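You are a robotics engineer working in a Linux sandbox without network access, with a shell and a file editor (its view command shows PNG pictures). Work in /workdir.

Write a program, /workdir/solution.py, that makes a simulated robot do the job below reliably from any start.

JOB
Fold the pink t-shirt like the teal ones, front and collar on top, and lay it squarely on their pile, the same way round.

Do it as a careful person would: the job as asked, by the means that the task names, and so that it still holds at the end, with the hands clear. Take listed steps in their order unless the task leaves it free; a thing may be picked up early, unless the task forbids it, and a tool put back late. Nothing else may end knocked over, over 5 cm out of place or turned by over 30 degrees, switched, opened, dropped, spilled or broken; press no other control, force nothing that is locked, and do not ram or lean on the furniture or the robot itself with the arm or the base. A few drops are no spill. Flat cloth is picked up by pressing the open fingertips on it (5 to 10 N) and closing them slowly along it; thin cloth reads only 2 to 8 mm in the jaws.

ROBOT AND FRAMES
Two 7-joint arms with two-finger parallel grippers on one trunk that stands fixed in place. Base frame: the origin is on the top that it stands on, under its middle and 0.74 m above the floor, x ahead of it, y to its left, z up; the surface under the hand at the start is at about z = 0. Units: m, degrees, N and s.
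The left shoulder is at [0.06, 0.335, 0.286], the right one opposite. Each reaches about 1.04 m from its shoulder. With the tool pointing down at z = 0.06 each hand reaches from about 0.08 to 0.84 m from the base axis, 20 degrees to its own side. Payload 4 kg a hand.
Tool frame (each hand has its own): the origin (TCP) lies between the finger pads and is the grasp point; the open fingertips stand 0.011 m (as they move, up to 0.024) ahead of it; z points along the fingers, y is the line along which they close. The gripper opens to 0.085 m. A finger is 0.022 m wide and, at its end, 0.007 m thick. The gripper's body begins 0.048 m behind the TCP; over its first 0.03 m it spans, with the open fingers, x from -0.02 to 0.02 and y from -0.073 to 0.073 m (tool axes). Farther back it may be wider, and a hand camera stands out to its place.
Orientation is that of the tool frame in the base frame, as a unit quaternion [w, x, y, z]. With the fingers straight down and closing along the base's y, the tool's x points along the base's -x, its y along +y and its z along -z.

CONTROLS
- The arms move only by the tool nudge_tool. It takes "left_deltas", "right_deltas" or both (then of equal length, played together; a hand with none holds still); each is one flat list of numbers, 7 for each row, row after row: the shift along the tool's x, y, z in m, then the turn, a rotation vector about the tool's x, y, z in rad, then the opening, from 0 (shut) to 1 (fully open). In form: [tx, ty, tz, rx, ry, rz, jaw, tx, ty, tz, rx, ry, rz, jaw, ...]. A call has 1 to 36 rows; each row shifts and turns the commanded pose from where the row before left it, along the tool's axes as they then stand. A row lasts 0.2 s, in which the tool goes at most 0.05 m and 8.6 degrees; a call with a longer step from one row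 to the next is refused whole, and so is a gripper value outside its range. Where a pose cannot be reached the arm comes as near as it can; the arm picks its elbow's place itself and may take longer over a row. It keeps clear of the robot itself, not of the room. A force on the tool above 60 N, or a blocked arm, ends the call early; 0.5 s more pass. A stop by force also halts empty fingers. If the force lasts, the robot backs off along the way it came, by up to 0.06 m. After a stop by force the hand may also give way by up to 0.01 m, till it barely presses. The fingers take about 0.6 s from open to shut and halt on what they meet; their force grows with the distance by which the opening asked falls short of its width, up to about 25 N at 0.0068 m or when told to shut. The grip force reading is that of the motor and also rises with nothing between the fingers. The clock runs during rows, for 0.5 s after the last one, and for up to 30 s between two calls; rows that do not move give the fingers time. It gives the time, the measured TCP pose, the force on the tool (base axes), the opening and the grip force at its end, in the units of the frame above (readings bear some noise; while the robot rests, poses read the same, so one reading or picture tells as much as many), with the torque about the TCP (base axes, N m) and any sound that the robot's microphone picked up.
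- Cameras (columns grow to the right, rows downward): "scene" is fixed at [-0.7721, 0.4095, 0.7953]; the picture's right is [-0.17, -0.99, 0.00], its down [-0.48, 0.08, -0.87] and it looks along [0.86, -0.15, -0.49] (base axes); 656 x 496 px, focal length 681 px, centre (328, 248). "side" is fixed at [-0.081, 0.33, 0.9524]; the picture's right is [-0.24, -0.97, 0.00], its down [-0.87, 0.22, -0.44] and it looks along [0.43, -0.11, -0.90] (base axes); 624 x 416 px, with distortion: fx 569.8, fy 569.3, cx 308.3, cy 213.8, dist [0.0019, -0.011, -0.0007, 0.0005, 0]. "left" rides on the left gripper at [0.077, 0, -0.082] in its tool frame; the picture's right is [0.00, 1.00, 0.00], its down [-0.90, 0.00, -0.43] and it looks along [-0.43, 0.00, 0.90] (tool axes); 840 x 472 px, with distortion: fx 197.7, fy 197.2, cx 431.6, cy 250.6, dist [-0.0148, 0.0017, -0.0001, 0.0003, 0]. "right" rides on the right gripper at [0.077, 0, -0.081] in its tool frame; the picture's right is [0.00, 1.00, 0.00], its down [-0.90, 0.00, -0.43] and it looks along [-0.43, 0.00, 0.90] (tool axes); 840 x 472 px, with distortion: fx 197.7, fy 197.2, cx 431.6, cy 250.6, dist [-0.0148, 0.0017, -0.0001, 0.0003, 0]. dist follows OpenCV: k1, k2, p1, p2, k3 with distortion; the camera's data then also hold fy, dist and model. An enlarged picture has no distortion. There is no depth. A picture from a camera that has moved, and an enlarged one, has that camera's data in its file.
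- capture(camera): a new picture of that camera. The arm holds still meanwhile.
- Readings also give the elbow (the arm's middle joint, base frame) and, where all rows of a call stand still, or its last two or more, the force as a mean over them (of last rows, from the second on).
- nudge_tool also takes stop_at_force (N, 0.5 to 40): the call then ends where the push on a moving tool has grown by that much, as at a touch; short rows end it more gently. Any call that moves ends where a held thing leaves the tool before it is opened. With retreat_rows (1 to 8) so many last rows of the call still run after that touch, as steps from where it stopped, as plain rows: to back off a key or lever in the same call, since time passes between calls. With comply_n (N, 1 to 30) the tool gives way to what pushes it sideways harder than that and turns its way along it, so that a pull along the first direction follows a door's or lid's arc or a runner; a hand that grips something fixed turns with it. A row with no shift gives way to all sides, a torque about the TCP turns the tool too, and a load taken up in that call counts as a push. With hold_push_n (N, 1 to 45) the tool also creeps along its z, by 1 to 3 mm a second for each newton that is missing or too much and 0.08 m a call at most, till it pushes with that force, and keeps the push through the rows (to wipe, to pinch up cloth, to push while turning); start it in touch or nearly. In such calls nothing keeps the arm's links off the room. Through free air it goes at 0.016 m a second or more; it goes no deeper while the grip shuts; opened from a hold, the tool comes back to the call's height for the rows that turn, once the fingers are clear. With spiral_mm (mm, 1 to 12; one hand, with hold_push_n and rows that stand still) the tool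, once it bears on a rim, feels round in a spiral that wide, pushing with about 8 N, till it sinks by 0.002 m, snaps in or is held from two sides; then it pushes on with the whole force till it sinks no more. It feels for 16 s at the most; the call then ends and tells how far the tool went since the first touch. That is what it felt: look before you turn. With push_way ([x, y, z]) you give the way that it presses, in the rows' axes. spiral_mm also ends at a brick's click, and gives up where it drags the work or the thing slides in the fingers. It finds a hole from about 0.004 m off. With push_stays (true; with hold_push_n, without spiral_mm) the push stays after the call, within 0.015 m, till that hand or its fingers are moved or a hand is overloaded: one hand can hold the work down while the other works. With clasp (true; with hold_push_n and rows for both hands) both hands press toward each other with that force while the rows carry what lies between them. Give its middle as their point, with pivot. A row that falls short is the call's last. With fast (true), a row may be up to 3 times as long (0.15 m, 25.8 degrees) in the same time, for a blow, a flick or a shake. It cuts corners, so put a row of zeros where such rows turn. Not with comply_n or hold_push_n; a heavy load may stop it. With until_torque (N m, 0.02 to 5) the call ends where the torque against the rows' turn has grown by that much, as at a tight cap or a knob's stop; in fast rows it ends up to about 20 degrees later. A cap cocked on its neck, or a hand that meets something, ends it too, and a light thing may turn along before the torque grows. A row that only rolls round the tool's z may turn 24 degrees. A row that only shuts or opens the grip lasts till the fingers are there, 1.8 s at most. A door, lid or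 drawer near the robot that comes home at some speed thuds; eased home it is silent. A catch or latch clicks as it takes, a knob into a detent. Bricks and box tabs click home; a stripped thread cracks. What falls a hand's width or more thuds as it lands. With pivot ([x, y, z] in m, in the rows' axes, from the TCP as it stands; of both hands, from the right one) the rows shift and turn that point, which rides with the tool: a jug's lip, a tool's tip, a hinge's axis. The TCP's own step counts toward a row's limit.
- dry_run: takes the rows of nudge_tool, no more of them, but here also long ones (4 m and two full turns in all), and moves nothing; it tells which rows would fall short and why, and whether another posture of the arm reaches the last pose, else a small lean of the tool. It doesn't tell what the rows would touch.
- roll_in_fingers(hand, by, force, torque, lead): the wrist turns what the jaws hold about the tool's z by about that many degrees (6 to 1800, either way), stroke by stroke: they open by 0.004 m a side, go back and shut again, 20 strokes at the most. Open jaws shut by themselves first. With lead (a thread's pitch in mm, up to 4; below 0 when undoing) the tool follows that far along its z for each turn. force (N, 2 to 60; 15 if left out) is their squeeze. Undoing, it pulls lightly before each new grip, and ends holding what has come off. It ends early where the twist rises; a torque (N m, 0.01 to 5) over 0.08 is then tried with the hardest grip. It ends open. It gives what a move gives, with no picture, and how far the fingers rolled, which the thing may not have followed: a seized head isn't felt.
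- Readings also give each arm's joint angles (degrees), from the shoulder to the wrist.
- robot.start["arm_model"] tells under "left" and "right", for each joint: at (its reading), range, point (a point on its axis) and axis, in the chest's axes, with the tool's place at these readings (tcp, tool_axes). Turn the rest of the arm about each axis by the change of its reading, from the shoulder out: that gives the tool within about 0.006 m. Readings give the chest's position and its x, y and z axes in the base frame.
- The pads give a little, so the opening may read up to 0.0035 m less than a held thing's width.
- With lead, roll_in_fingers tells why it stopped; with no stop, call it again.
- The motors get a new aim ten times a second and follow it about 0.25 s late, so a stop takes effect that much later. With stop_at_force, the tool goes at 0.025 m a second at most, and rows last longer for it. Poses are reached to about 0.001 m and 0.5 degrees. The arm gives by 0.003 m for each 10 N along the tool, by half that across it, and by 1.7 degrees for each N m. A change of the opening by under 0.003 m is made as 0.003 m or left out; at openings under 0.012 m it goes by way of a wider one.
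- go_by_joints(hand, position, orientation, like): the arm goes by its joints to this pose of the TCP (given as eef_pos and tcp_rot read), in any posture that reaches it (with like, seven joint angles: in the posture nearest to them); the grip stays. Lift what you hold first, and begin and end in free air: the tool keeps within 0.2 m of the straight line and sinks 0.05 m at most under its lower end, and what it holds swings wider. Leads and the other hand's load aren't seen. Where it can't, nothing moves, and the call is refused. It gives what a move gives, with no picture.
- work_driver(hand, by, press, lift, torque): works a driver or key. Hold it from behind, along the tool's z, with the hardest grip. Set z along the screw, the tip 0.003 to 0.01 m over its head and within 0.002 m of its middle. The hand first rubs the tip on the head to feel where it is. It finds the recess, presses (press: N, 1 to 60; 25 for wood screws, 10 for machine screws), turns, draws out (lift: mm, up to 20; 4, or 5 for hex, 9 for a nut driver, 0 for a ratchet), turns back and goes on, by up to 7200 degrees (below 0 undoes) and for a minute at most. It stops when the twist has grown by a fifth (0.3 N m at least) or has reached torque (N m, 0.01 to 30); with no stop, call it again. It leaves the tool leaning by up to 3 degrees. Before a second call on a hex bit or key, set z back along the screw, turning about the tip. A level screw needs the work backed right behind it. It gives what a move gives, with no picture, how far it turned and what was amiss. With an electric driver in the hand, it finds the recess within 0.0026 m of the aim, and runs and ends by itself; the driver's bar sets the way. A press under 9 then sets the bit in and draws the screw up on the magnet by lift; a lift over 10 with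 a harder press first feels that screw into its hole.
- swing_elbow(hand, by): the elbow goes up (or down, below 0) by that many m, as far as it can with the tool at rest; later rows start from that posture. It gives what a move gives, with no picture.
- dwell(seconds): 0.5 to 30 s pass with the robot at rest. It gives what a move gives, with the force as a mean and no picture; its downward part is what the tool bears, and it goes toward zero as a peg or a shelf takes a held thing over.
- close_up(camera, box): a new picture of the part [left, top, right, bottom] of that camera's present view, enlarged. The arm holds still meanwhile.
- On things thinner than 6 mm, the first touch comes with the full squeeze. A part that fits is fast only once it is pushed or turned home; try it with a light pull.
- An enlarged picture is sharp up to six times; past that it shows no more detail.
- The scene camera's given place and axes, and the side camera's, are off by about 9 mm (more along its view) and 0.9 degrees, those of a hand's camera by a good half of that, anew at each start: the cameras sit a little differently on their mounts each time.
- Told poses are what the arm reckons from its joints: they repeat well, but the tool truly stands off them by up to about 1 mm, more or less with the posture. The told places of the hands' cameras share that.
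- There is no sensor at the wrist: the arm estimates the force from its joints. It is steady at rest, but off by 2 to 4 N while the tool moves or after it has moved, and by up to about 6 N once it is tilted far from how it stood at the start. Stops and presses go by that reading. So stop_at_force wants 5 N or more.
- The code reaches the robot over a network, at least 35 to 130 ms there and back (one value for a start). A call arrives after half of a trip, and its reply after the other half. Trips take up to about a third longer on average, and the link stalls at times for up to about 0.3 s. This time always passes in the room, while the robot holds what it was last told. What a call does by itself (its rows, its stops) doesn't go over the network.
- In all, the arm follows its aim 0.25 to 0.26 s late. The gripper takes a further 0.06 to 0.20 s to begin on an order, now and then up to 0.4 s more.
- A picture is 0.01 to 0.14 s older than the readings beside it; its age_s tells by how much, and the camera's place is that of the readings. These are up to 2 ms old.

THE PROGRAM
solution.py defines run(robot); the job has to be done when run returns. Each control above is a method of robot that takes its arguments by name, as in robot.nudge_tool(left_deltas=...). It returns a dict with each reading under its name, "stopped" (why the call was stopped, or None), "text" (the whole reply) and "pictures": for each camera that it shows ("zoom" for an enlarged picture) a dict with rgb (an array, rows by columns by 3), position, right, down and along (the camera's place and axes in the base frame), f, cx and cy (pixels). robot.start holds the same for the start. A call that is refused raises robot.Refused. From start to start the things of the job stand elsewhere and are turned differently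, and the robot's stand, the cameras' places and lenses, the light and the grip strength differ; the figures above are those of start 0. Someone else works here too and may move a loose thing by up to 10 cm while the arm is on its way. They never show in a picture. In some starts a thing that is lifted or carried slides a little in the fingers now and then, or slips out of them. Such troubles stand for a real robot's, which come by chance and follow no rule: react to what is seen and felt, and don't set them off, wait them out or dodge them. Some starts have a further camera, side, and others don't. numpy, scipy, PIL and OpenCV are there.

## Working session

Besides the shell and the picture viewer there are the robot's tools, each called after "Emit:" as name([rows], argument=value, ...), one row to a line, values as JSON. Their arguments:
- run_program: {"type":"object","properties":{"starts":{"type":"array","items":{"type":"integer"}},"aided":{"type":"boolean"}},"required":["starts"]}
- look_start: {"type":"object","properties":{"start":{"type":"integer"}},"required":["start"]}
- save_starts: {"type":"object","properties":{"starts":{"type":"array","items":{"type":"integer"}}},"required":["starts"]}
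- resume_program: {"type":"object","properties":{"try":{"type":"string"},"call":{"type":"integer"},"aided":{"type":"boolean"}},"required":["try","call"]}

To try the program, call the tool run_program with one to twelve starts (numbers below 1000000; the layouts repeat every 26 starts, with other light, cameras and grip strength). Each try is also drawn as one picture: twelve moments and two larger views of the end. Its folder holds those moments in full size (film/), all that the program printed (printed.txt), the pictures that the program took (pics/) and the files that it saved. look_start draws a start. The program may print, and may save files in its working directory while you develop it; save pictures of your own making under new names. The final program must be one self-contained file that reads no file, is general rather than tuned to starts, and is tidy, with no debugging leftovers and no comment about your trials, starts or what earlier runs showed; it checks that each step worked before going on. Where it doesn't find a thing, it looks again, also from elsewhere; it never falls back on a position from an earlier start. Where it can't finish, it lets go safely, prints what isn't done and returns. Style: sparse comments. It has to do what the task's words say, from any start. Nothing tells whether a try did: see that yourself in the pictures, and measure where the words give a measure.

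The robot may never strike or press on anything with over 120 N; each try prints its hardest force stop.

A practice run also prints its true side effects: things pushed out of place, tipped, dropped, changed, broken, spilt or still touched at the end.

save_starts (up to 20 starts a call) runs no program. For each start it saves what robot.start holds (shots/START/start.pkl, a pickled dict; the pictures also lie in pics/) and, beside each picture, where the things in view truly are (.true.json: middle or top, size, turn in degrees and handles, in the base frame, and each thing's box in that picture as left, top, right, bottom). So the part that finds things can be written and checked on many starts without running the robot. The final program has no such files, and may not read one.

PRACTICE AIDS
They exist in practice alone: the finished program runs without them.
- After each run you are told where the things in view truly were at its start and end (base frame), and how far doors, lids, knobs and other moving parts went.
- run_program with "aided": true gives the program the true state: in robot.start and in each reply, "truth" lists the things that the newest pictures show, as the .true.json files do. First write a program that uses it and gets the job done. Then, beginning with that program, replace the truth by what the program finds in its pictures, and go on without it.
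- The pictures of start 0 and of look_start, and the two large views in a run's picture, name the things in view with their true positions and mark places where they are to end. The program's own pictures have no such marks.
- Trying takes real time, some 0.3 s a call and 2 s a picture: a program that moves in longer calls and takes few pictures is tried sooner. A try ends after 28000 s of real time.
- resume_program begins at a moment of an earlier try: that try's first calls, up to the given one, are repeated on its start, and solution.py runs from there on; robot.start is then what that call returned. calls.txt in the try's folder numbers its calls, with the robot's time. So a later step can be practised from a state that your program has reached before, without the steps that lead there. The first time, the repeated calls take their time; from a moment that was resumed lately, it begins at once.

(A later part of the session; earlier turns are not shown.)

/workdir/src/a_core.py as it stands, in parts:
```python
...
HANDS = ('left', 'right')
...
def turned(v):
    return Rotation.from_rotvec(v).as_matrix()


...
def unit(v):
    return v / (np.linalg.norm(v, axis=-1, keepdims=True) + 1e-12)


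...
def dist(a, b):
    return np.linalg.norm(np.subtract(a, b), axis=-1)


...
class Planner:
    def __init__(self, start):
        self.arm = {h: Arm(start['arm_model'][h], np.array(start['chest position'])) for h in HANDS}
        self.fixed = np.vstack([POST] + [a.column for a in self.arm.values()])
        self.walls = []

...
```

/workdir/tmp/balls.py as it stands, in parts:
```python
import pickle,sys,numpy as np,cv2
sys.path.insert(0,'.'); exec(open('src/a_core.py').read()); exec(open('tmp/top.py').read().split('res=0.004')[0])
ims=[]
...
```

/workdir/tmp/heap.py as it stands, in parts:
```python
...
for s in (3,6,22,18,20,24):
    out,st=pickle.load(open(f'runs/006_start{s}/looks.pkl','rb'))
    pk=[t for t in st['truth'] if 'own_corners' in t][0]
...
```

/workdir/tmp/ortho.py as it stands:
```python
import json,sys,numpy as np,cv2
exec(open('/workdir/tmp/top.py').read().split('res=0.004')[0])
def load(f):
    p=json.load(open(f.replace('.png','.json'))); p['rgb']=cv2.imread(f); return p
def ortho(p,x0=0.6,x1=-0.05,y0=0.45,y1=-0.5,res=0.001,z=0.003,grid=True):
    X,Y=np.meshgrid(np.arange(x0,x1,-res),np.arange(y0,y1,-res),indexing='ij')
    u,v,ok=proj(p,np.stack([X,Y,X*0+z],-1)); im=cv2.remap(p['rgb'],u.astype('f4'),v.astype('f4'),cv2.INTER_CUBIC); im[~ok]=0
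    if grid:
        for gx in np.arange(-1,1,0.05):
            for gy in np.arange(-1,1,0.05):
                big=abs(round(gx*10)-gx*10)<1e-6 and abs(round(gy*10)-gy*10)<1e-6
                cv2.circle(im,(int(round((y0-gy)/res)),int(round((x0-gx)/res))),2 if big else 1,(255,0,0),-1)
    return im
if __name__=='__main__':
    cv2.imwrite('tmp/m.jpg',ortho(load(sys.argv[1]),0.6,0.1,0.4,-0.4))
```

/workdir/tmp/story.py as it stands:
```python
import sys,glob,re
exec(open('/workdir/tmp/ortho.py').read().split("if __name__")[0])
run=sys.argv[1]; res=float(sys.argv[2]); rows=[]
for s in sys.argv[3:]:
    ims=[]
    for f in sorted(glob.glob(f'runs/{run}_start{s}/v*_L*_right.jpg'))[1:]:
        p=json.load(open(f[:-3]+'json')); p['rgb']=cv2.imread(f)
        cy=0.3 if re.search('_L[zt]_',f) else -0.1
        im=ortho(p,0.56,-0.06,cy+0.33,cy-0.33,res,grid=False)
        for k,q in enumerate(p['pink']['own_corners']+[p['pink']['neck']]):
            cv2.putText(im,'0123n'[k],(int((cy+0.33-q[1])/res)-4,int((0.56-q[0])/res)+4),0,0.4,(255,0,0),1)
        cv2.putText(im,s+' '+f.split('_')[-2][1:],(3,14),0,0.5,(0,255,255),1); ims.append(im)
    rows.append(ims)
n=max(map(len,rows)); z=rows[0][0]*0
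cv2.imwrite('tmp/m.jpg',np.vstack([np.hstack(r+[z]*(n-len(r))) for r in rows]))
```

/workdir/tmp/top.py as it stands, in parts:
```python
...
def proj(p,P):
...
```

View /workdir/tmp/m.jpg

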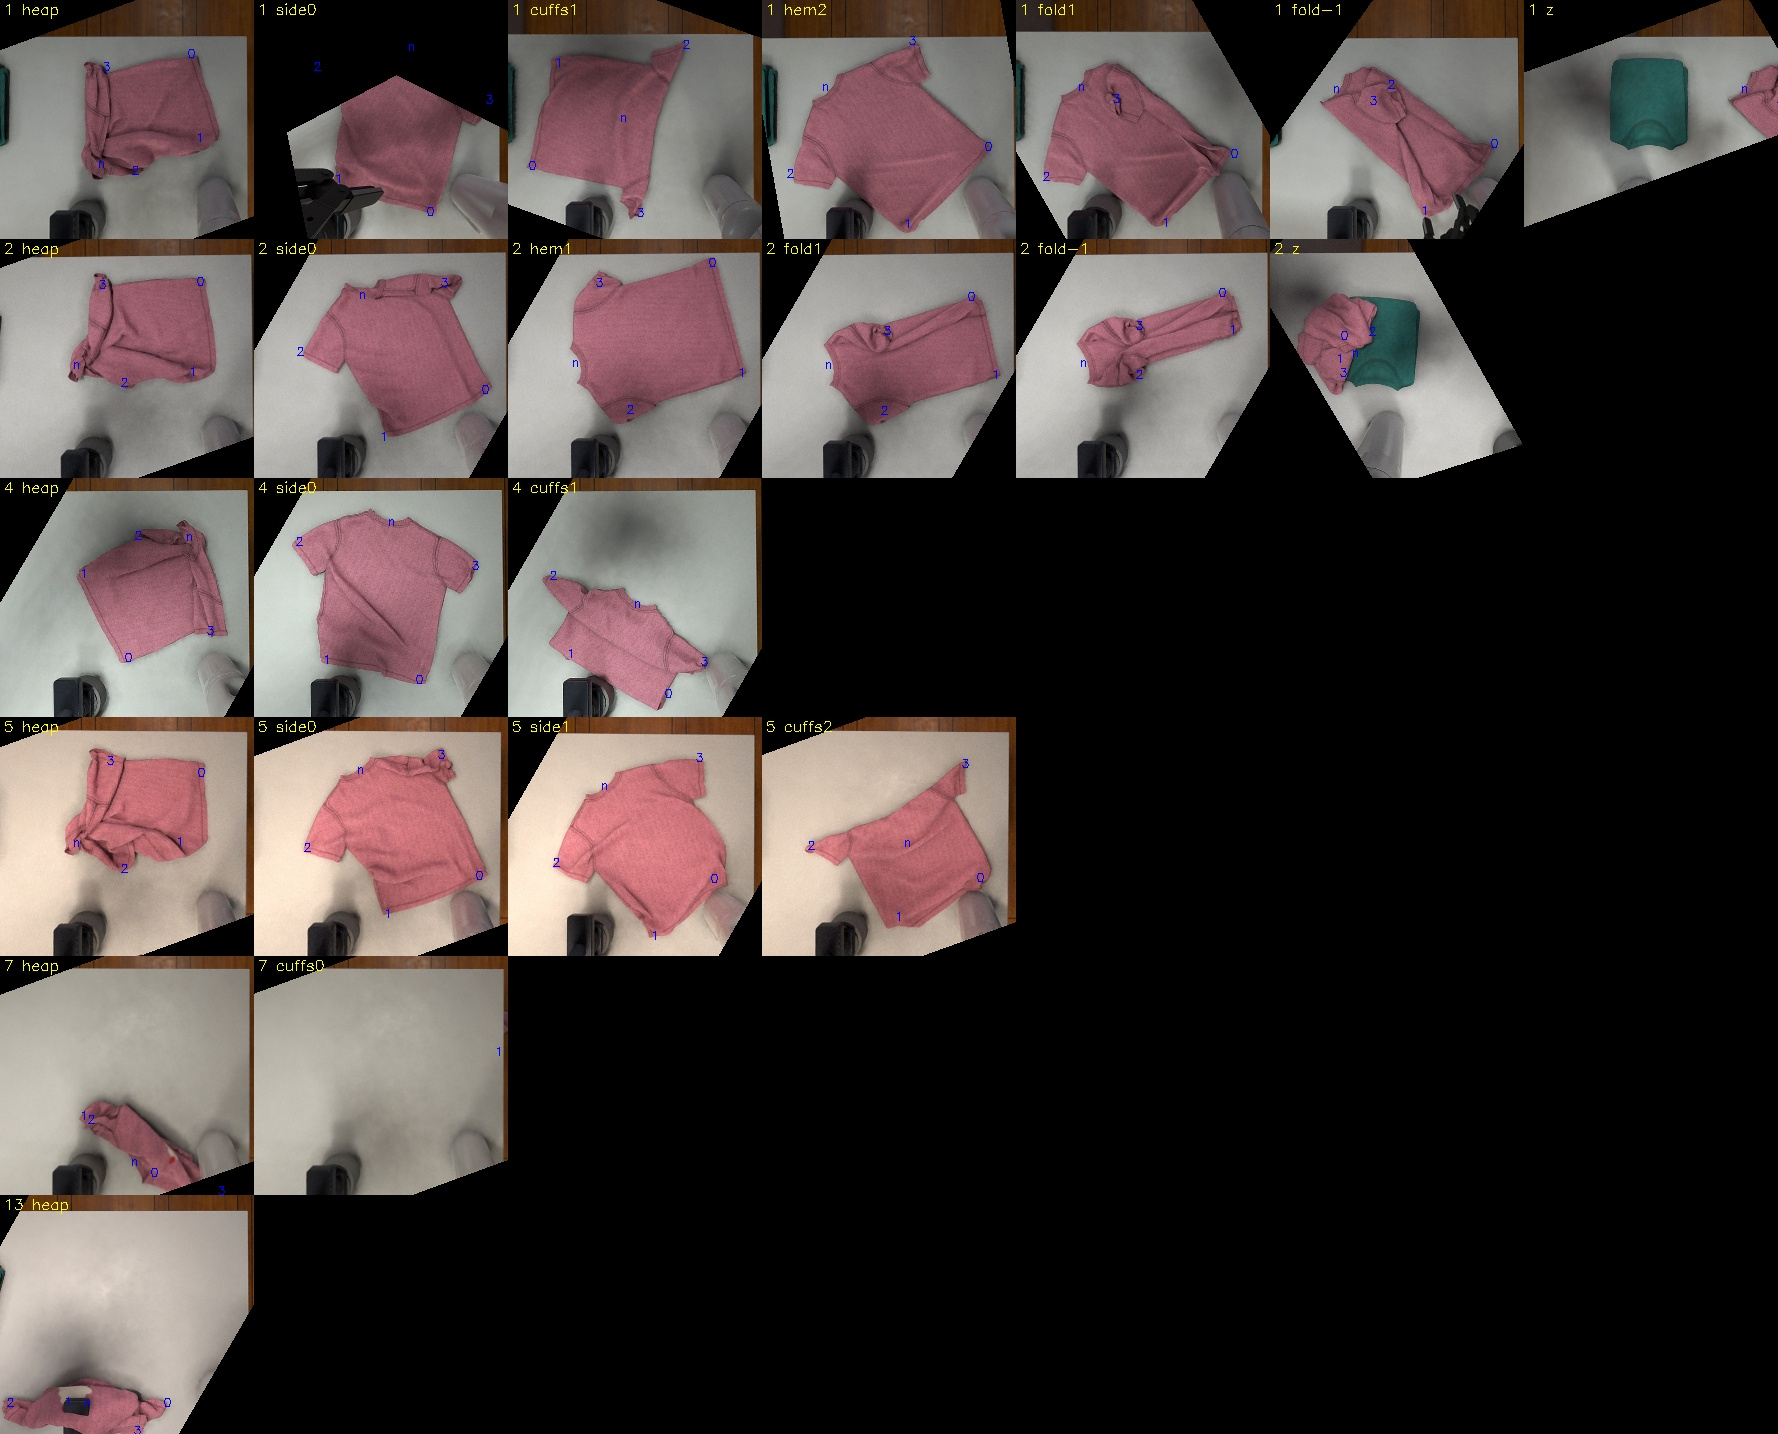

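```bash
cd /workdir; python tmp/story.py 011 0.0026 14 17 19 21 23 24; for s in 14 17 19 21 23 24; do echo "== $s"; grep -E "pinched|stretched|laid|folded" runs/011_start$s/log.txt | sed -E 's/ tip .*q3 \[[^]]*\]//; s/ None//; s/\| o//; s/stopped in row/stop/; s/^\[[^]]*\]//; s/ True//' | cut -c1-105 | tr '\n' ';'; echo; done; for s in 1 2 4 5 7 13 14 17 19 21 23 24; do echo -n "$s: "; awk '{if ($4=="nudge_tool" && $2-p>3.4 && c<4) {printf "%.1f ", $2-p; c++}; p=$2}' runs/011_start$s/calls.txt; done
```

```text
== 14
 heap pinched  [4.4, 3.5]; heap stretched 0.508  [2.9, 3.3]; heap laid  [2.9, 3.3]; hem0 pinched  [7.9, 2.9]; hem0 stretched 0.292  [3.5, 2.4]; hem0 laid  [3.5, 2.4]; sh1 pinched  [3.3, 5.3]; sh1 stretched 0.27  [2.4, 2.4]; sh1 laid  [2.4, 2.4]; fold pinched  [2.4, 6.8]; folded  [2.4, 3.3]; fold pinched  [3.5, 3.3]; folded  [3.5, 3.3]; z pinched False  [40.5, 56.8] stop 3 (right hand): the force on the tool passed its limit at 85 N (the r; z laid  [39.6, 44.0] stop 8 (right hand): the arm was blocked (hand on the other arm); the commanded pos;
== 17
 heap pinched  [5.3, 3.9]; heap stretched 0.251  [3.9, 3.6]; heap laid  [3.9, 3.6]; side0 pinched  [2.8, 3.6]; side0 stretched 0.284  [2.8, 2.8]; side0 laid  [2.8, 2.8]; cuffs1 pinched  [3.6, 3.6]; cuffs1 stretched 0.415  [3.6, 3.6]; cuffs1 laid  [3.6, 3.6]; cuffs2 pinched False  [0.0, 0.0];
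== 19
 heap pinched  [85.2, 7.6]; side0 pinched  [4.8, 4.0]; side0 stretched 0.284  [4.8, 2.9]; side0 laid  [4.3, 2.9]; cuffs1 pinched  [4.8, 4.0]; cuffs1 stretched 0.419  [4.8, 4.0]; cuffs1 laid  [4.3, 4.0]; cuffs2 pinched  [4.8, 5.6]; cuffs2 stretched 0.42  [4.3, 2.9]; cuffs2 laid  [4.3, 2.9]; hem3 pinched  [6.0, 2.4]; hem3 stretched 0.262  [4.3, 1.9]; hem3 laid  [4.3, 1.9]; fold pinched  [2.4, 5.6]; folded  [1.9, 3.6]; fold pinched  [5.6, 2.9]; folded  [5.3, 2.9]; z pinched False  [0.0, 0.0]; z laid  [0.0, 0.0];
== 21
 heap pinched  [85.1, 3.3]; cuffs0 pinched  [4.1, 3.7]; cuffs0 stretched 0.418  [3.7, 3.7]; cuffs0 laid  [3.7, 3.7]; hem1 pinched  [3.3, 3.3]; hem1 stretched 0.292  [3.0, 3.0]; hem1 laid  [3.0, 3.0]; side2 pinched  [4.4, 3.7]; side2 stretched 0.284  [4.4, 3.3]; side2 laid  [4.4, 3.3];
== 23
 heap pinched  [3.6, 3.2]; heap stretched 0.474  [3.2, 3.2]; heap laid  [3.2, 3.2]; hem0 pinched  [3.6, 3.6]; hem0 stretched 0.291  [3.2, 3.2]; hem0 laid  [3.2, 3.2]; fold pinched  [4.1, 4.1]; folded  [4.1, 3.6]; fold pinched  [4.1, 3.6]; folded  [4.1, 3.6]; z pinched False  [0.0, 2.8]; z laid  [0.0, 2.8];
== 24
 heap pinched  [6.1, 3.5]; heap stretched 0.232  [4.8, 3.2]; heap laid  [4.5, 3.2]; side0 pinched  [8.0, 3.5]; side0 stretched 0.284  [2.9, 3.2]; side0 laid  [2.9, 3.2]; cuffs1 pinched  [3.5, 3.8]; cuffs1 stretched 0.42  [3.5, 3.8]; cuffs1 laid  [3.5, 3.8];
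1: 4.1 5.9 4.2 4.6 2: 5.9 3.6 4.1 5.2 4: 3.9 7.2 8.0 6.0 5: 3.7 5.2 6.5 4.4 7: 4.1 8.1 7.8 4.0 13: 3.4 5.4 8.3 3.7 14: 3.7 7.7 4.2 7.7 17: 6.2 3.4 4.5 6.5 19: 4.0 3.7 4.0 9.2 21: 3.9 4.0 4.1 3.6 23: 6.6 3.6 7.6 4.0 24: 3.5 6.2 8.7 4.5 
```

View /workdir/tmp/m.jpg

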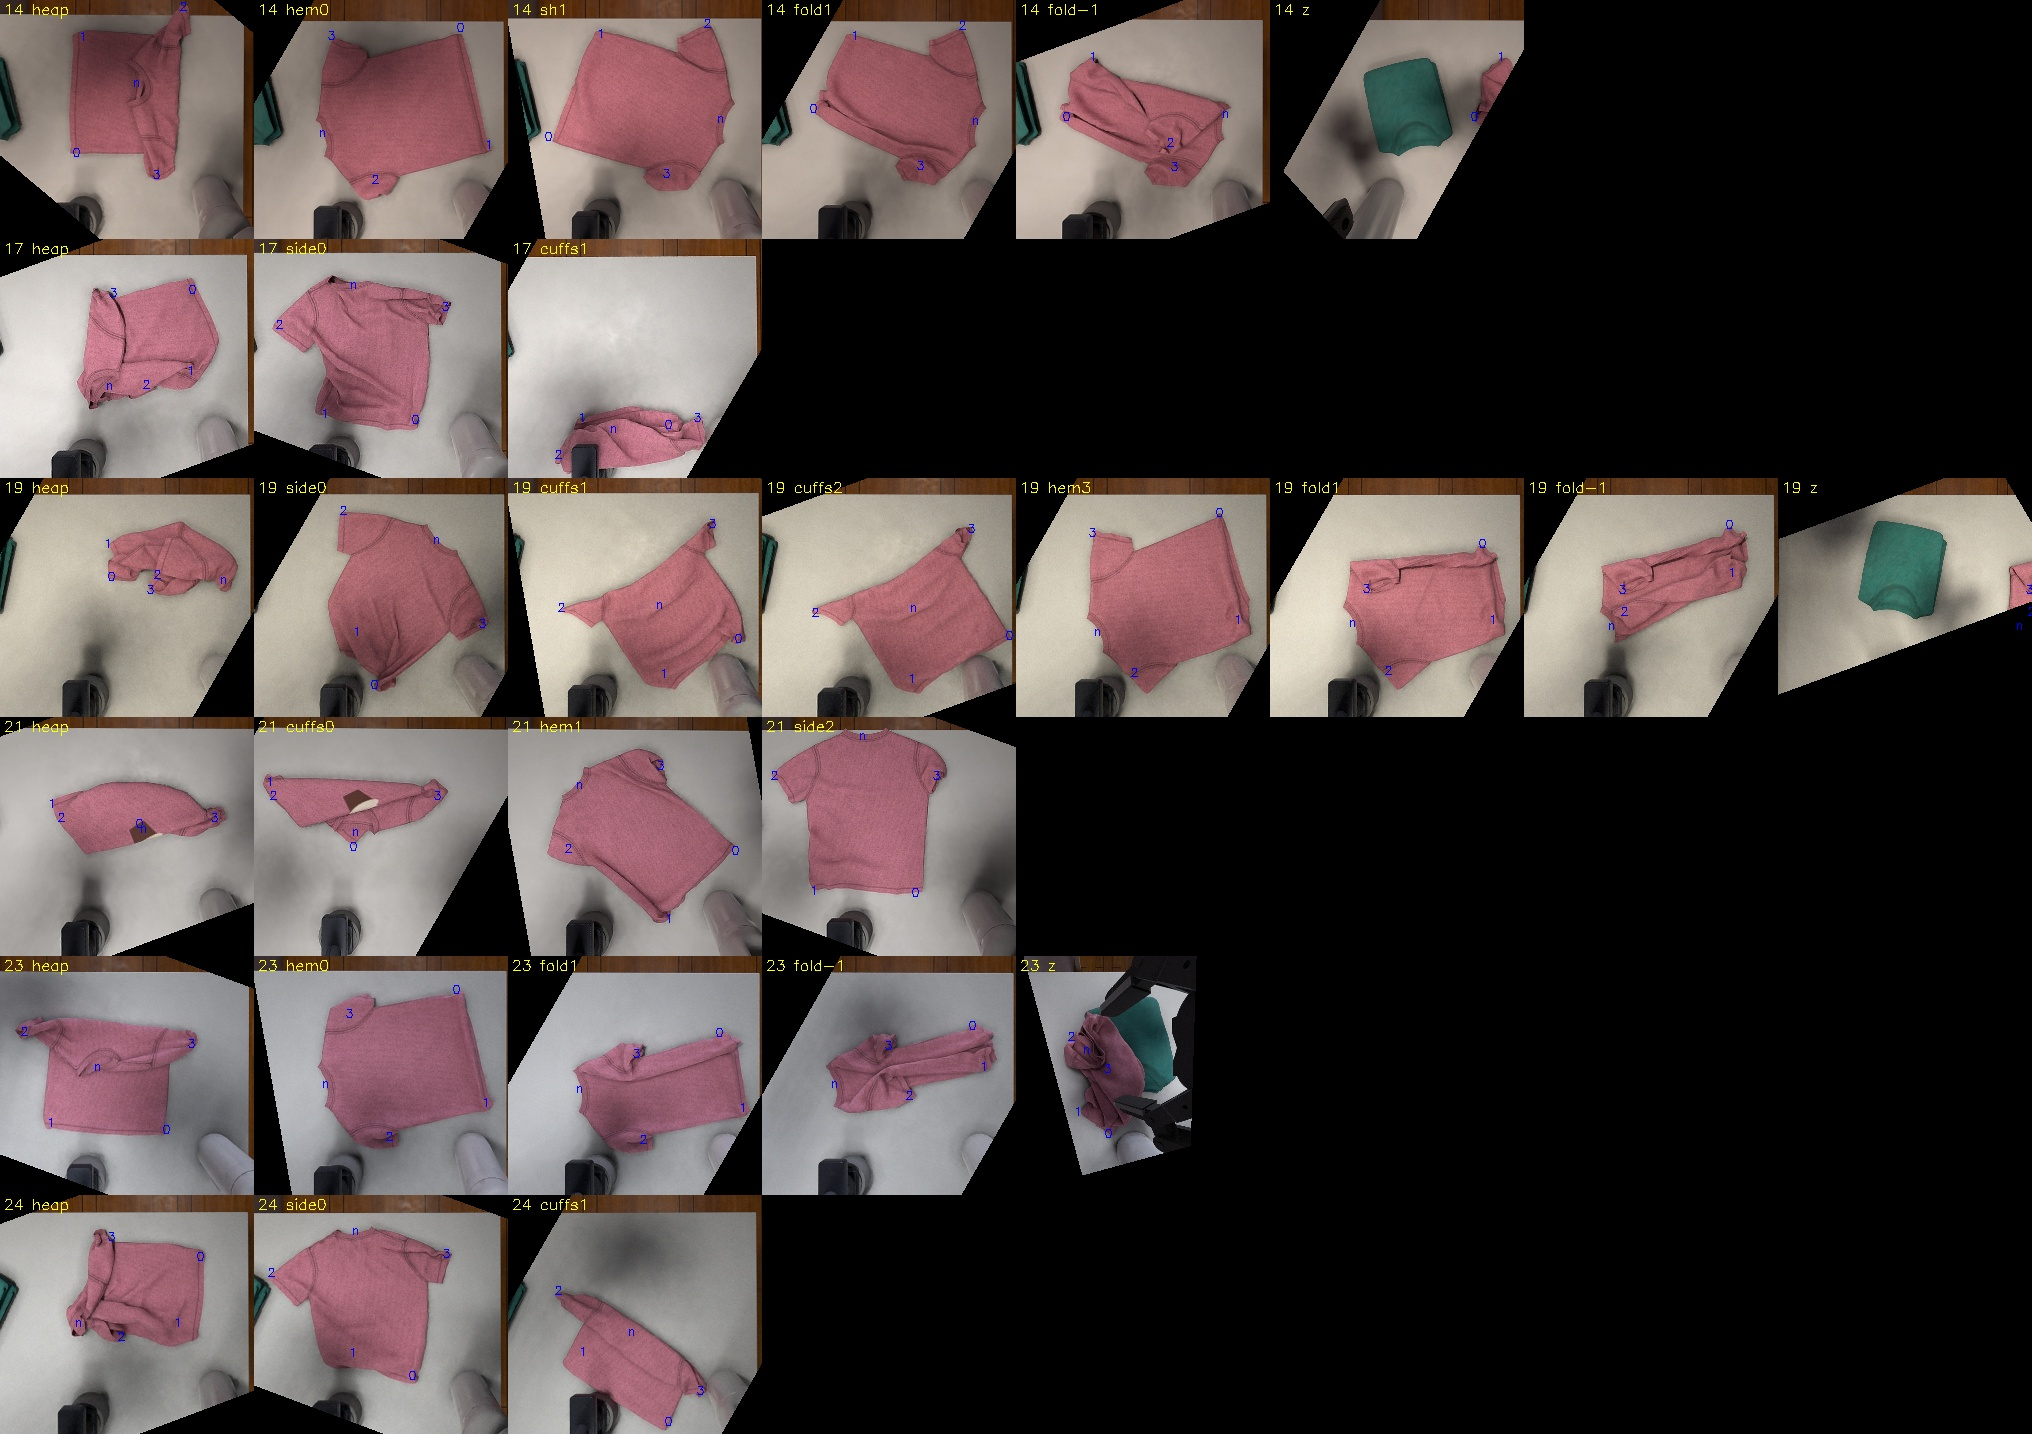

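```bash
cd /workdir; cat > tmp/big.py <<'EOF'
import sys,glob,re
exec(open('/workdir/tmp/ortho.py').read().split("if __name__")[0])
def aligned(f,pose,res=0.001,hw=0.28,hv=0.25):
    p=json.load(open(f[:-3]+'json')); p['rgb']=cv2.imread(f); v=np.array([np.cos(pose[2]),np.sin(pose[2]),0]); u=np.array([v[1],-v[0],0])
    U,V=np.meshgrid(np.arange(-hw,hw,res),np.arange(hv,-hv,-res)); P=np.array([*pose[:2],0.004])+U[...,None]*u+V[...,None]*v
    a,b,ok=proj(p,P); im=cv2.remap(p['rgb'],a.astype('f4'),b.astype('f4'),cv2.INTER_CUBIC); im[~ok]=0
    for gx in np.arange(-.25,.26,.05):
        for gy in np.arange(-.25,.26,.05): cv2.circle(im,(int(round((gx+hw)/res)),int(round((hv-gy)/res))),2 if abs(gx)<1e-6 or abs(gy)<1e-6 else 1,(255,0,0),-1)
    for k,q in enumerate(p['pink']['own_corners']+[p['pink']['neck']]):
        d=np.array(q)-[*pose[:2],0]; cv2.drawMarker(im,(int((d@u+hw)/res),int((hv-d@v)/res)),(0,255,255),0,8)
    cv2.putText(im,f.split('start')[1][:-4],(3,14),0,0.5,(0,255,255),1); return im
def pose_of(f):
    t=json.load(open(f[:-3]+'json'))['pink']; c=np.array(t['own_corners'])[:,:2]; m=c[:2].mean(0); v=np.array(t['neck'][:2])-m; v/=np.linalg.norm(v)
    return np.r_[m+0.215*v,np.arctan2(v[1],v[0])]
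def F(run,s,tag,h='right'): return glob.glob(f'runs/{run}_start{s}/v*_L{tag}_{h}.jpg')[-1]
if __name__=='__main__':
    rows=[]
    for s,t in ((1,'hem2'),(2,'hem1'),(19,'hem3')):
        pose=pose_of(F('011',s,t)); rows.append(np.hstack([aligned(F('011',s,x),pose) for x in (t,'fold1','fold-1')]))
    rows.append(np.hstack([aligned(F('011',s,t),pose_of(F('011',s,t))) for s,t in ((4,'side0'),(14,'sh1'),(21,'side2'))]))
    cv2.imwrite('tmp/m.jpg',np.vstack(rows))
EOF
python tmp/big.py; grep -E "fold |flat" runs/011_start{1,2,19}/log.txt | sed -E 's/\| o.*//' | grep -v pinched | cut -c1-200; grep -E "zlay|z pinched" runs/011_start14/log.txt | cut -c1-520
```

```text
runs/011_start1/log.txt:[156.2|1463] flat [0.224, -0.096, 0.833] [[0.143, -0.224], [-0.143, -0.206], [-0.254, 0.109], [0.214, 0.107]] 
runs/011_start1/log.txt:[156.2|1463] fold 1 3.567 0.547 [0.121, -0.21] [0.202, 0.079] 
runs/011_start1/log.txt:[184.8|1618] fold -1 4.482 0.489 [-0.136, -0.201] [-0.266, 0.069] 
runs/011_start2/log.txt:[129.5|1161] flat [0.298, -0.134, 1.847] [[0.148, -0.217], [-0.148, -0.213], [-0.162, 0.092], [0.179, 0.081]] 
runs/011_start2/log.txt:[129.5|1161] fold 1 0.114 0.0 [0.136, -0.194] [0.167, 0.053] 
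runs/011_start2/log.txt:[153.6|1461] fold -1 1.21 0.052 [-0.146, -0.192] [-0.156, 0.062] 
runs/011_start19/log.txt:[186.6|1529] flat [0.263, -0.119, 1.892] [[0.141, -0.235], [-0.141, -0.195], [-0.185, 0.106], [0.195, 0.094]] 
runs/011_start19/log.txt:[186.6|1529] fold 1 0.108 0.0 [0.129, -0.213] [0.183, 0.066] 
runs/011_start19/log.txt:[203.2|1616] fold -1 1.456 0.068 [-0.146, -0.192] [-0.185, 0.058] 
[176.3|1482] zlay 47.195 33.628 [[5.2, 0.0, 0.0, 0.0, 0.6, 0.0, 0.0, 0.0, 0.0, 0.0], [0.1, 0.0, 0.0, 0.0, 0.0, 0.0, 0.0, 0.0, 0.0, 0.0]] [6.0, 32.0, 128.0, -5.0, 50.0, -93.0] | o [85.1, 85.1] tip [[0.191, -0.036, 0.398], [0.268, -0.291, 0.398]] F [[-2, 0, 0], [0, -1, 1]] q3 [-6.9, 1.2] None
[187.9|1554] z pinched False | o [40.5, 56.8] tip [[0.313, -0.316, 0.006], [0.242, -0.371, 0.078]] F [[-3, 6, 3], [2, -5, 2]] q3 [-18.6, -0.6] stopped in row 3 (right hand): the force on the tool passed its limit at 85 N (the readings are from after the stop) (hand on the other arm); the commanded pose is now the measured one
```

View /workdir/tmp/m.jpg

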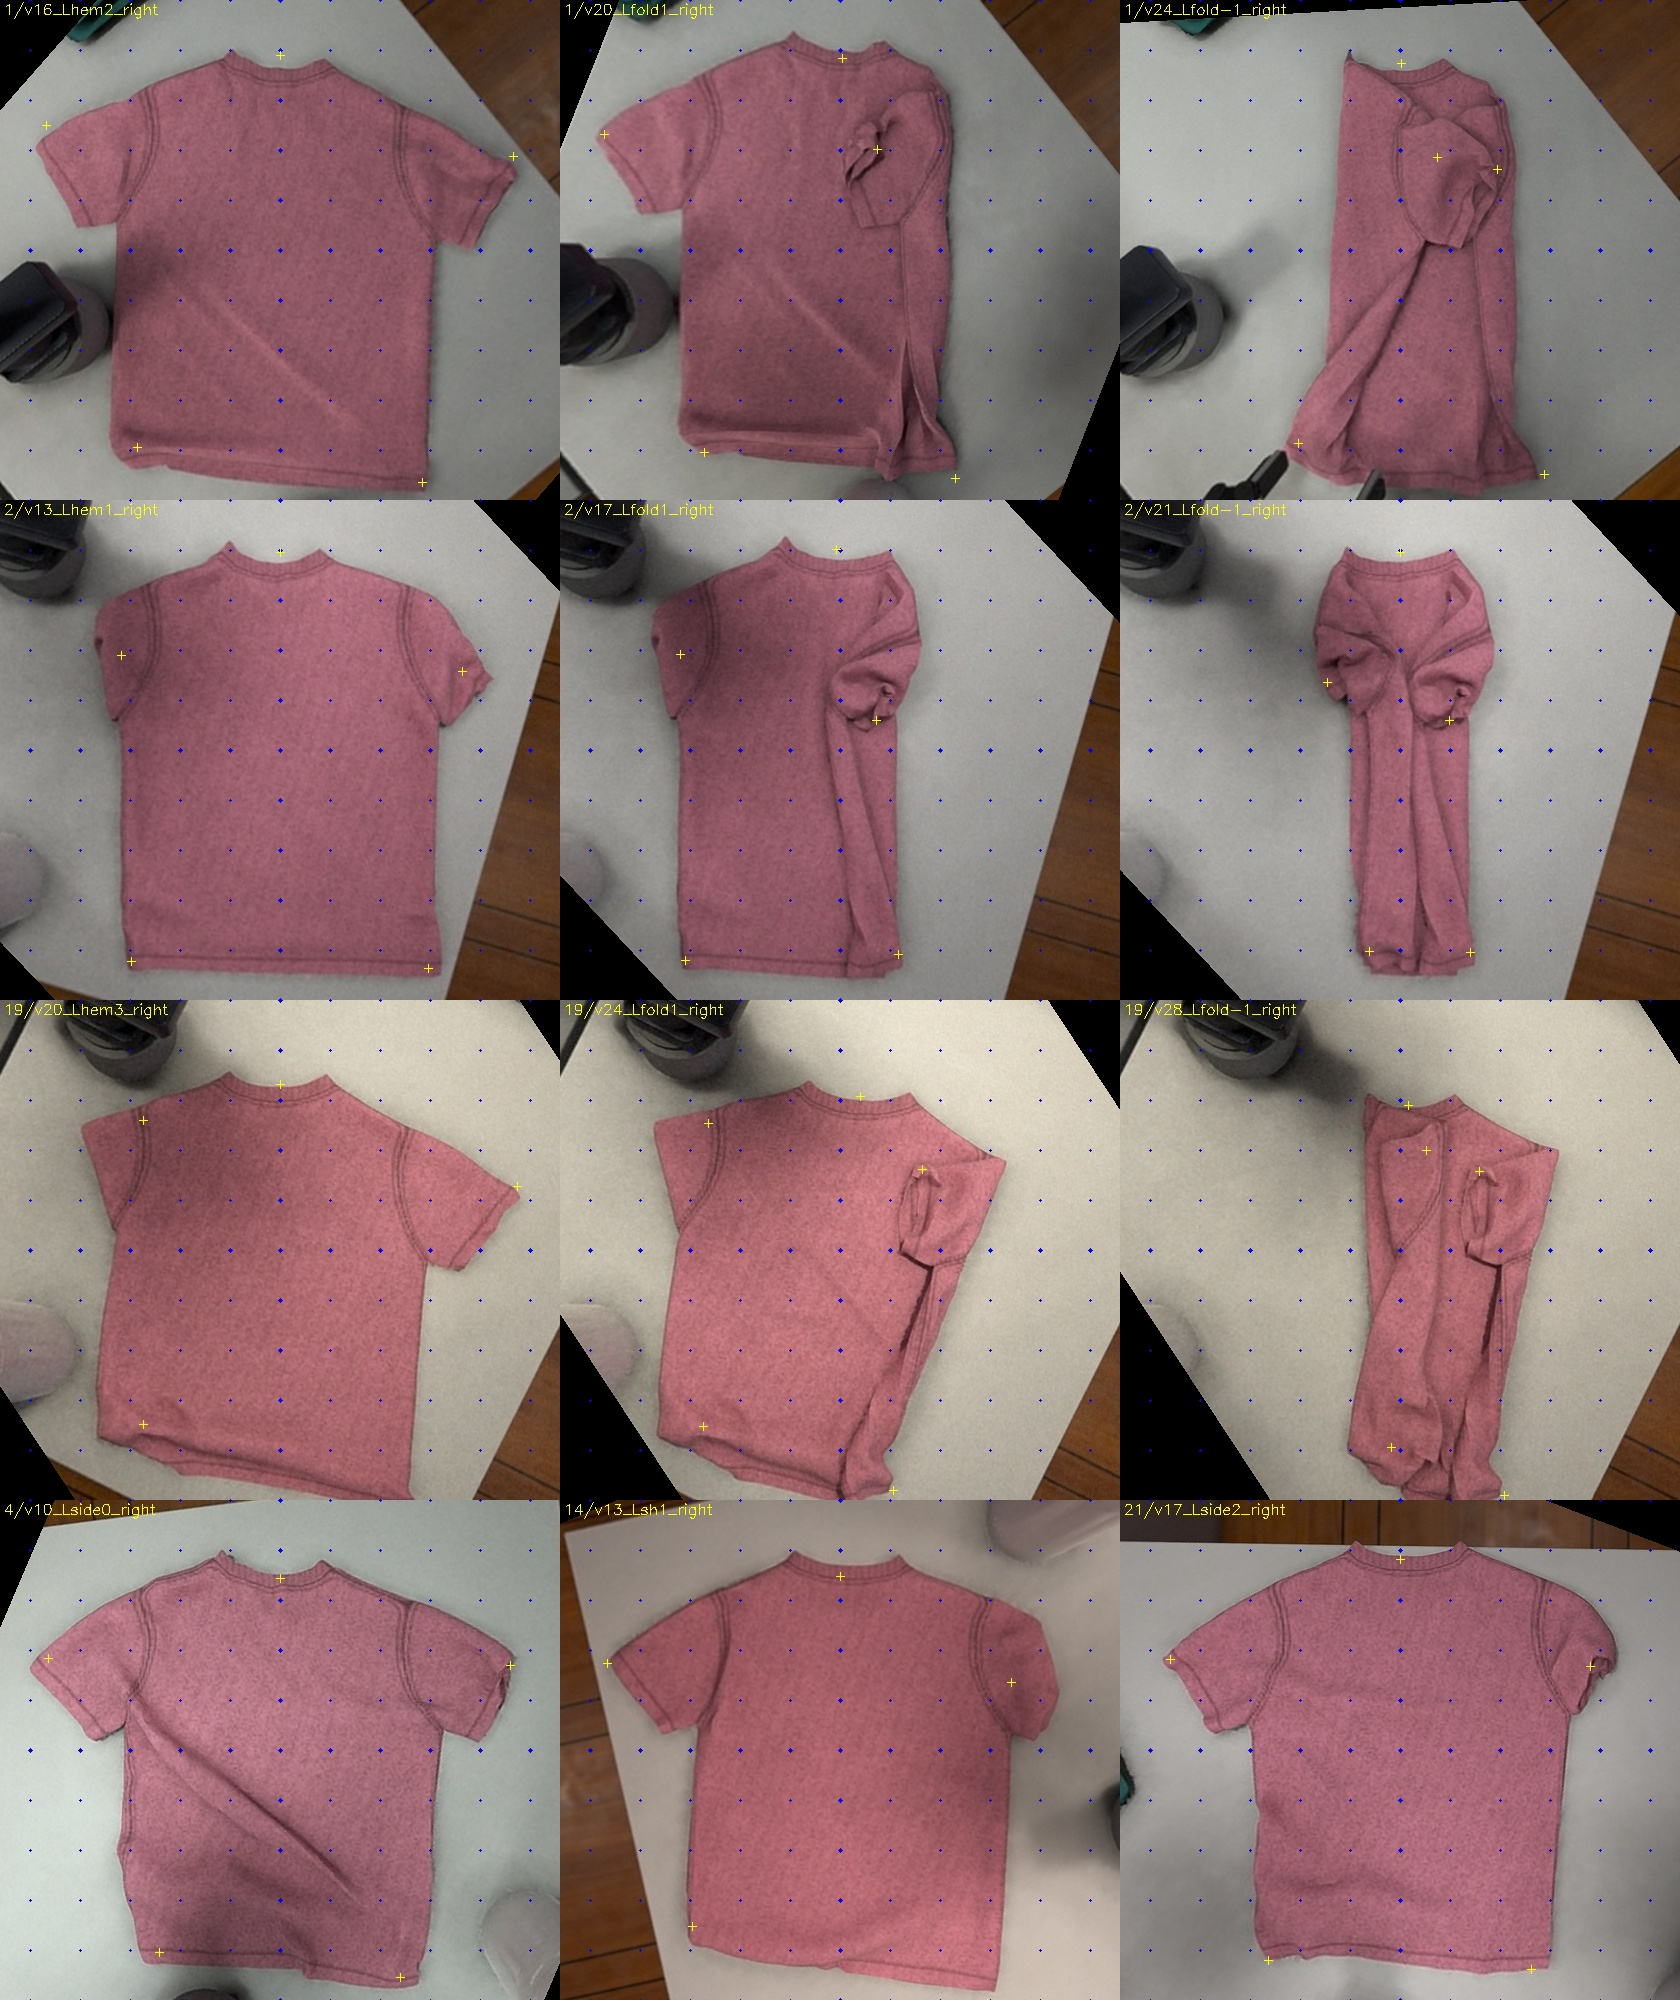

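```bash
cd /workdir; cat > src/c_sight.py <<'EOF'


# ---------------------------------------------------------------- cameras

class View:
    """A hand camera's picture and where it was taken from."""

    def __init__(self, picture, hand):
        self.hand, self.rgb = hand, np.asarray(picture['rgb'])
        self.told = np.array(picture['position']), np.array([picture[k] for k in ('right', 'down', 'along')]).T
        self.eye, self.axes = self.told
        self.k = np.array([[picture['f'], 0, picture['cx']], [0, picture.get('fy', picture['f']), picture['cy']], [0, 0, 1]])
        self.lens = np.array(picture.get('dist', np.zeros(5)), float)
        self.clear = np.ones(self.rgb.shape[:2], np.uint8)

    def correct(self, error):
        self.eye, self.axes = self.told[0] + self.told[1] @ error[:3], self.told[1] @ turned(error[3:])

    def rays(self, pixels):
        flat = cv2.undistortPoints(np.asarray(pixels, float).reshape(-1, 1, 2), self.k, self.lens)[:, 0]
        return unit(np.c_[flat, np.ones(len(flat))])

    def pixels(self, points):
        ray = (points - self.eye) @ self.axes
        x, y = (ray[..., k] / np.maximum(ray[..., 2], 1e-3) for k in (0, 1))
        k1, k2, p1, p2, _ = self.lens
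        rr = x * x + y * y
        gain = np.where(rr < 7, 1 + k1 * rr + k2 * rr * rr, 9)
        x, y = x * gain + 2 * p1 * x * y + p2 * (rr + 2 * x * x), y * gain + p1 * (rr + 2 * y * y) + 2 * p2 * x * y
        return np.float32(self.k[0, 0] * x + self.k[0, 2]), np.float32(self.k[1, 1] * y + self.k[1, 2])


def mount_errors(views):
    """How each camera sits off its told place, from features that the views share."""
    sift, found = cv2.SIFT_create(2500, contrastThreshold=0.008), []
    for view in views:
        grey = np.uint8(np.sqrt(cv2.cvtColor(view.rgb, cv2.COLOR_RGB2GRAY) / 255) * 255)
        keys, marks = sift.detectAndCompute(grey, view.clear)
        found.append((view.rays([k.pt for k in keys]), marks) if len(keys) > 10 else None)
    pairs = []
    for (a, fa), (b, fb) in itertools.combinations([x for x in zip(views, found) if x[1]], 2):
        if dist(a.told[0], b.told[0]) < 0.05:
            continue
        matches = cv2.BFMatcher().knnMatch(fa[1], fb[1], k=2)
        i, j = np.array([(m.queryIdx, m.trainIdx) for m, n in matches if m.distance < 0.8 * n.distance], int).reshape(-1, 2).T
        pairs.append((a, b, fa[0][i], fb[0][j]))

    def misses(x):
        for view in views:
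            view.correct(x.reshape(2, 6)[HANDS.index(view.hand)])
        out = []
        for a, b, ra, rb in pairs:
            base, ra, rb = unit(b.eye - a.eye), ra @ a.axes.T, rb @ b.axes.T
            na, nb = np.cross(base, ra), np.cross(base, rb)
            out.append((na * rb).sum(1) / np.sqrt((na * na).sum(1) + (nb * nb).sum(1) + 1e-9))
        return out

    x, spread = np.zeros(12), np.tile([0.004] * 3 + [0.007] * 3, 2)
    for limit, noise in ((0.035, 0.006), (0.012, 0.002), (0.005, 0.0012)):
        pairs = [(a, b, ra[abs(m) < limit], rb[abs(m) < limit]) for (a, b, ra, rb), m in zip(pairs, misses(x))]
        x = optimize.least_squares(lambda x: np.concatenate([np.arcsinh(m / noise) for m in misses(x)] + [x / spread]), x, x_scale=spread).x
    return dict(zip(HANDS, x.reshape(2, 6))), sum(len(p[2]) for p in pairs)
EOF
cat > tmp/cal.py <<'EOF'
import pickle,time
exec(open('src/a_core.py').read()+open('src/c_sight.py').read())
for s in (0,1,3,6,8,11,12,16,18,20,22,24):
    out,st=pickle.load(open(f'runs/006_start{s}/looks.pkl','rb'))
    V=[View(p,h.strip('z')) for h,p,_ in out]
    for v,(h,_,_) in zip(V,out):
        if h[-1]!='z': v.clear[283:]=0
    t=time.time(); e,n=mount_errors(V); t=time.time()-t
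    e2,n2=mount_errors([V[i] for i in (0,1,4,5,6,7)])
    e3,n3=mount_errors([V[i] for i in (2,3,4,5,6,7)])
    f=lambda e:(np.r_[e['left'],e['right']]*1000).round().astype(int).tolist()
    print(s,n,round(t,1),f(e),n2,np.abs(np.subtract(f(e),f(e2))).max(),n3,np.abs(np.subtract(f(e2),f(e3))).tolist())
EOF
python tmp/cal.py
```

```text
0 484 1.6 [-4, 5, -2, 3, 1, -2, -2, 2, 4, -1, -7, 9] 256 14 281 [1, 2, 1, 3, 4, 2, 1, 4, 1, 10, 0, 2]
1 485 1.6 [3, -3, 4, -8, 7, 18, 3, 0, -2, 5, 6, 12] 244 2 308 [0, 2, 3, 2, 2, 3, 1, 2, 1, 1, 2, 1]
3 361 1.2 [-2, -1, 2, 0, 4, -12, 3, -3, 3, 14, 5, -4] 202 8 228 [1, 6, 1, 9, 0, 2, 2, 7, 1, 5, 1, 4]
6 367 1.8 [4, -1, 0, -1, 8, 0, 0, -2, -10, -4, 5, -5] 182 13 219 [2, 2, 5, 8, 1, 2, 4, 1, 6, 7, 7, 1]
8 360 1.5 [6, 4, -8, 3, 2, 4, 2, 3, 8, -10, -9, -4] 168 6 216 [2, 1, 5, 4, 1, 6, 1, 1, 2, 1, 4, 3]
11 360 1.7 [-2, -1, 13, -2, 4, -4, -2, -1, -2, 1, 14, -6] 166 3 236 [1, 2, 2, 0, 1, 7, 1, 1, 0, 3, 1, 1]
12 528 2.4 [-3, 1, -10, -5, -7, -4, 0, -6, 2, 2, 5, 10] 220 14 329 [2, 5, 9, 15, 2, 7, 0, 3, 6, 11, 1, 3]
16 597 1.2 [2, 6, -2, 16, -3, 2, 0, 2, 5, 4, 0, 5] 322 4 358 [0, 2, 5, 1, 0, 2, 0, 3, 3, 1, 0, 0]
18 564 1.9 [-3, 1, -8, 3, -9, 8, 2, 8, 9, 2, 11, 8] 308 5 312 [1, 0, 5, 4, 4, 3, 0, 7, 8, 23, 4, 4]
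20 546 1.8 [1, 2, -1, -1, -1, -1, 0, 0, -1, 12, 9, 4] 276 3 316 [0, 4, 6, 11, 4, 5, 1, 5, 6, 18, 6, 3]
22 436 1.2 [-2, 3, -1, -10, 4, 2, -7, 2, -7, -4, -1, -2] 261 3 257 [1, 4, 1, 6, 0, 3, 1, 3, 1, 7, 4, 1]
24 402 1.5 [5, -3, -1, -3, 11, -1, -2, 2, -7, 8, 3, 7] 205 4 247 [1, 4, 5, 3, 2, 0, 1, 5, 1, 7, 3, 0]
```

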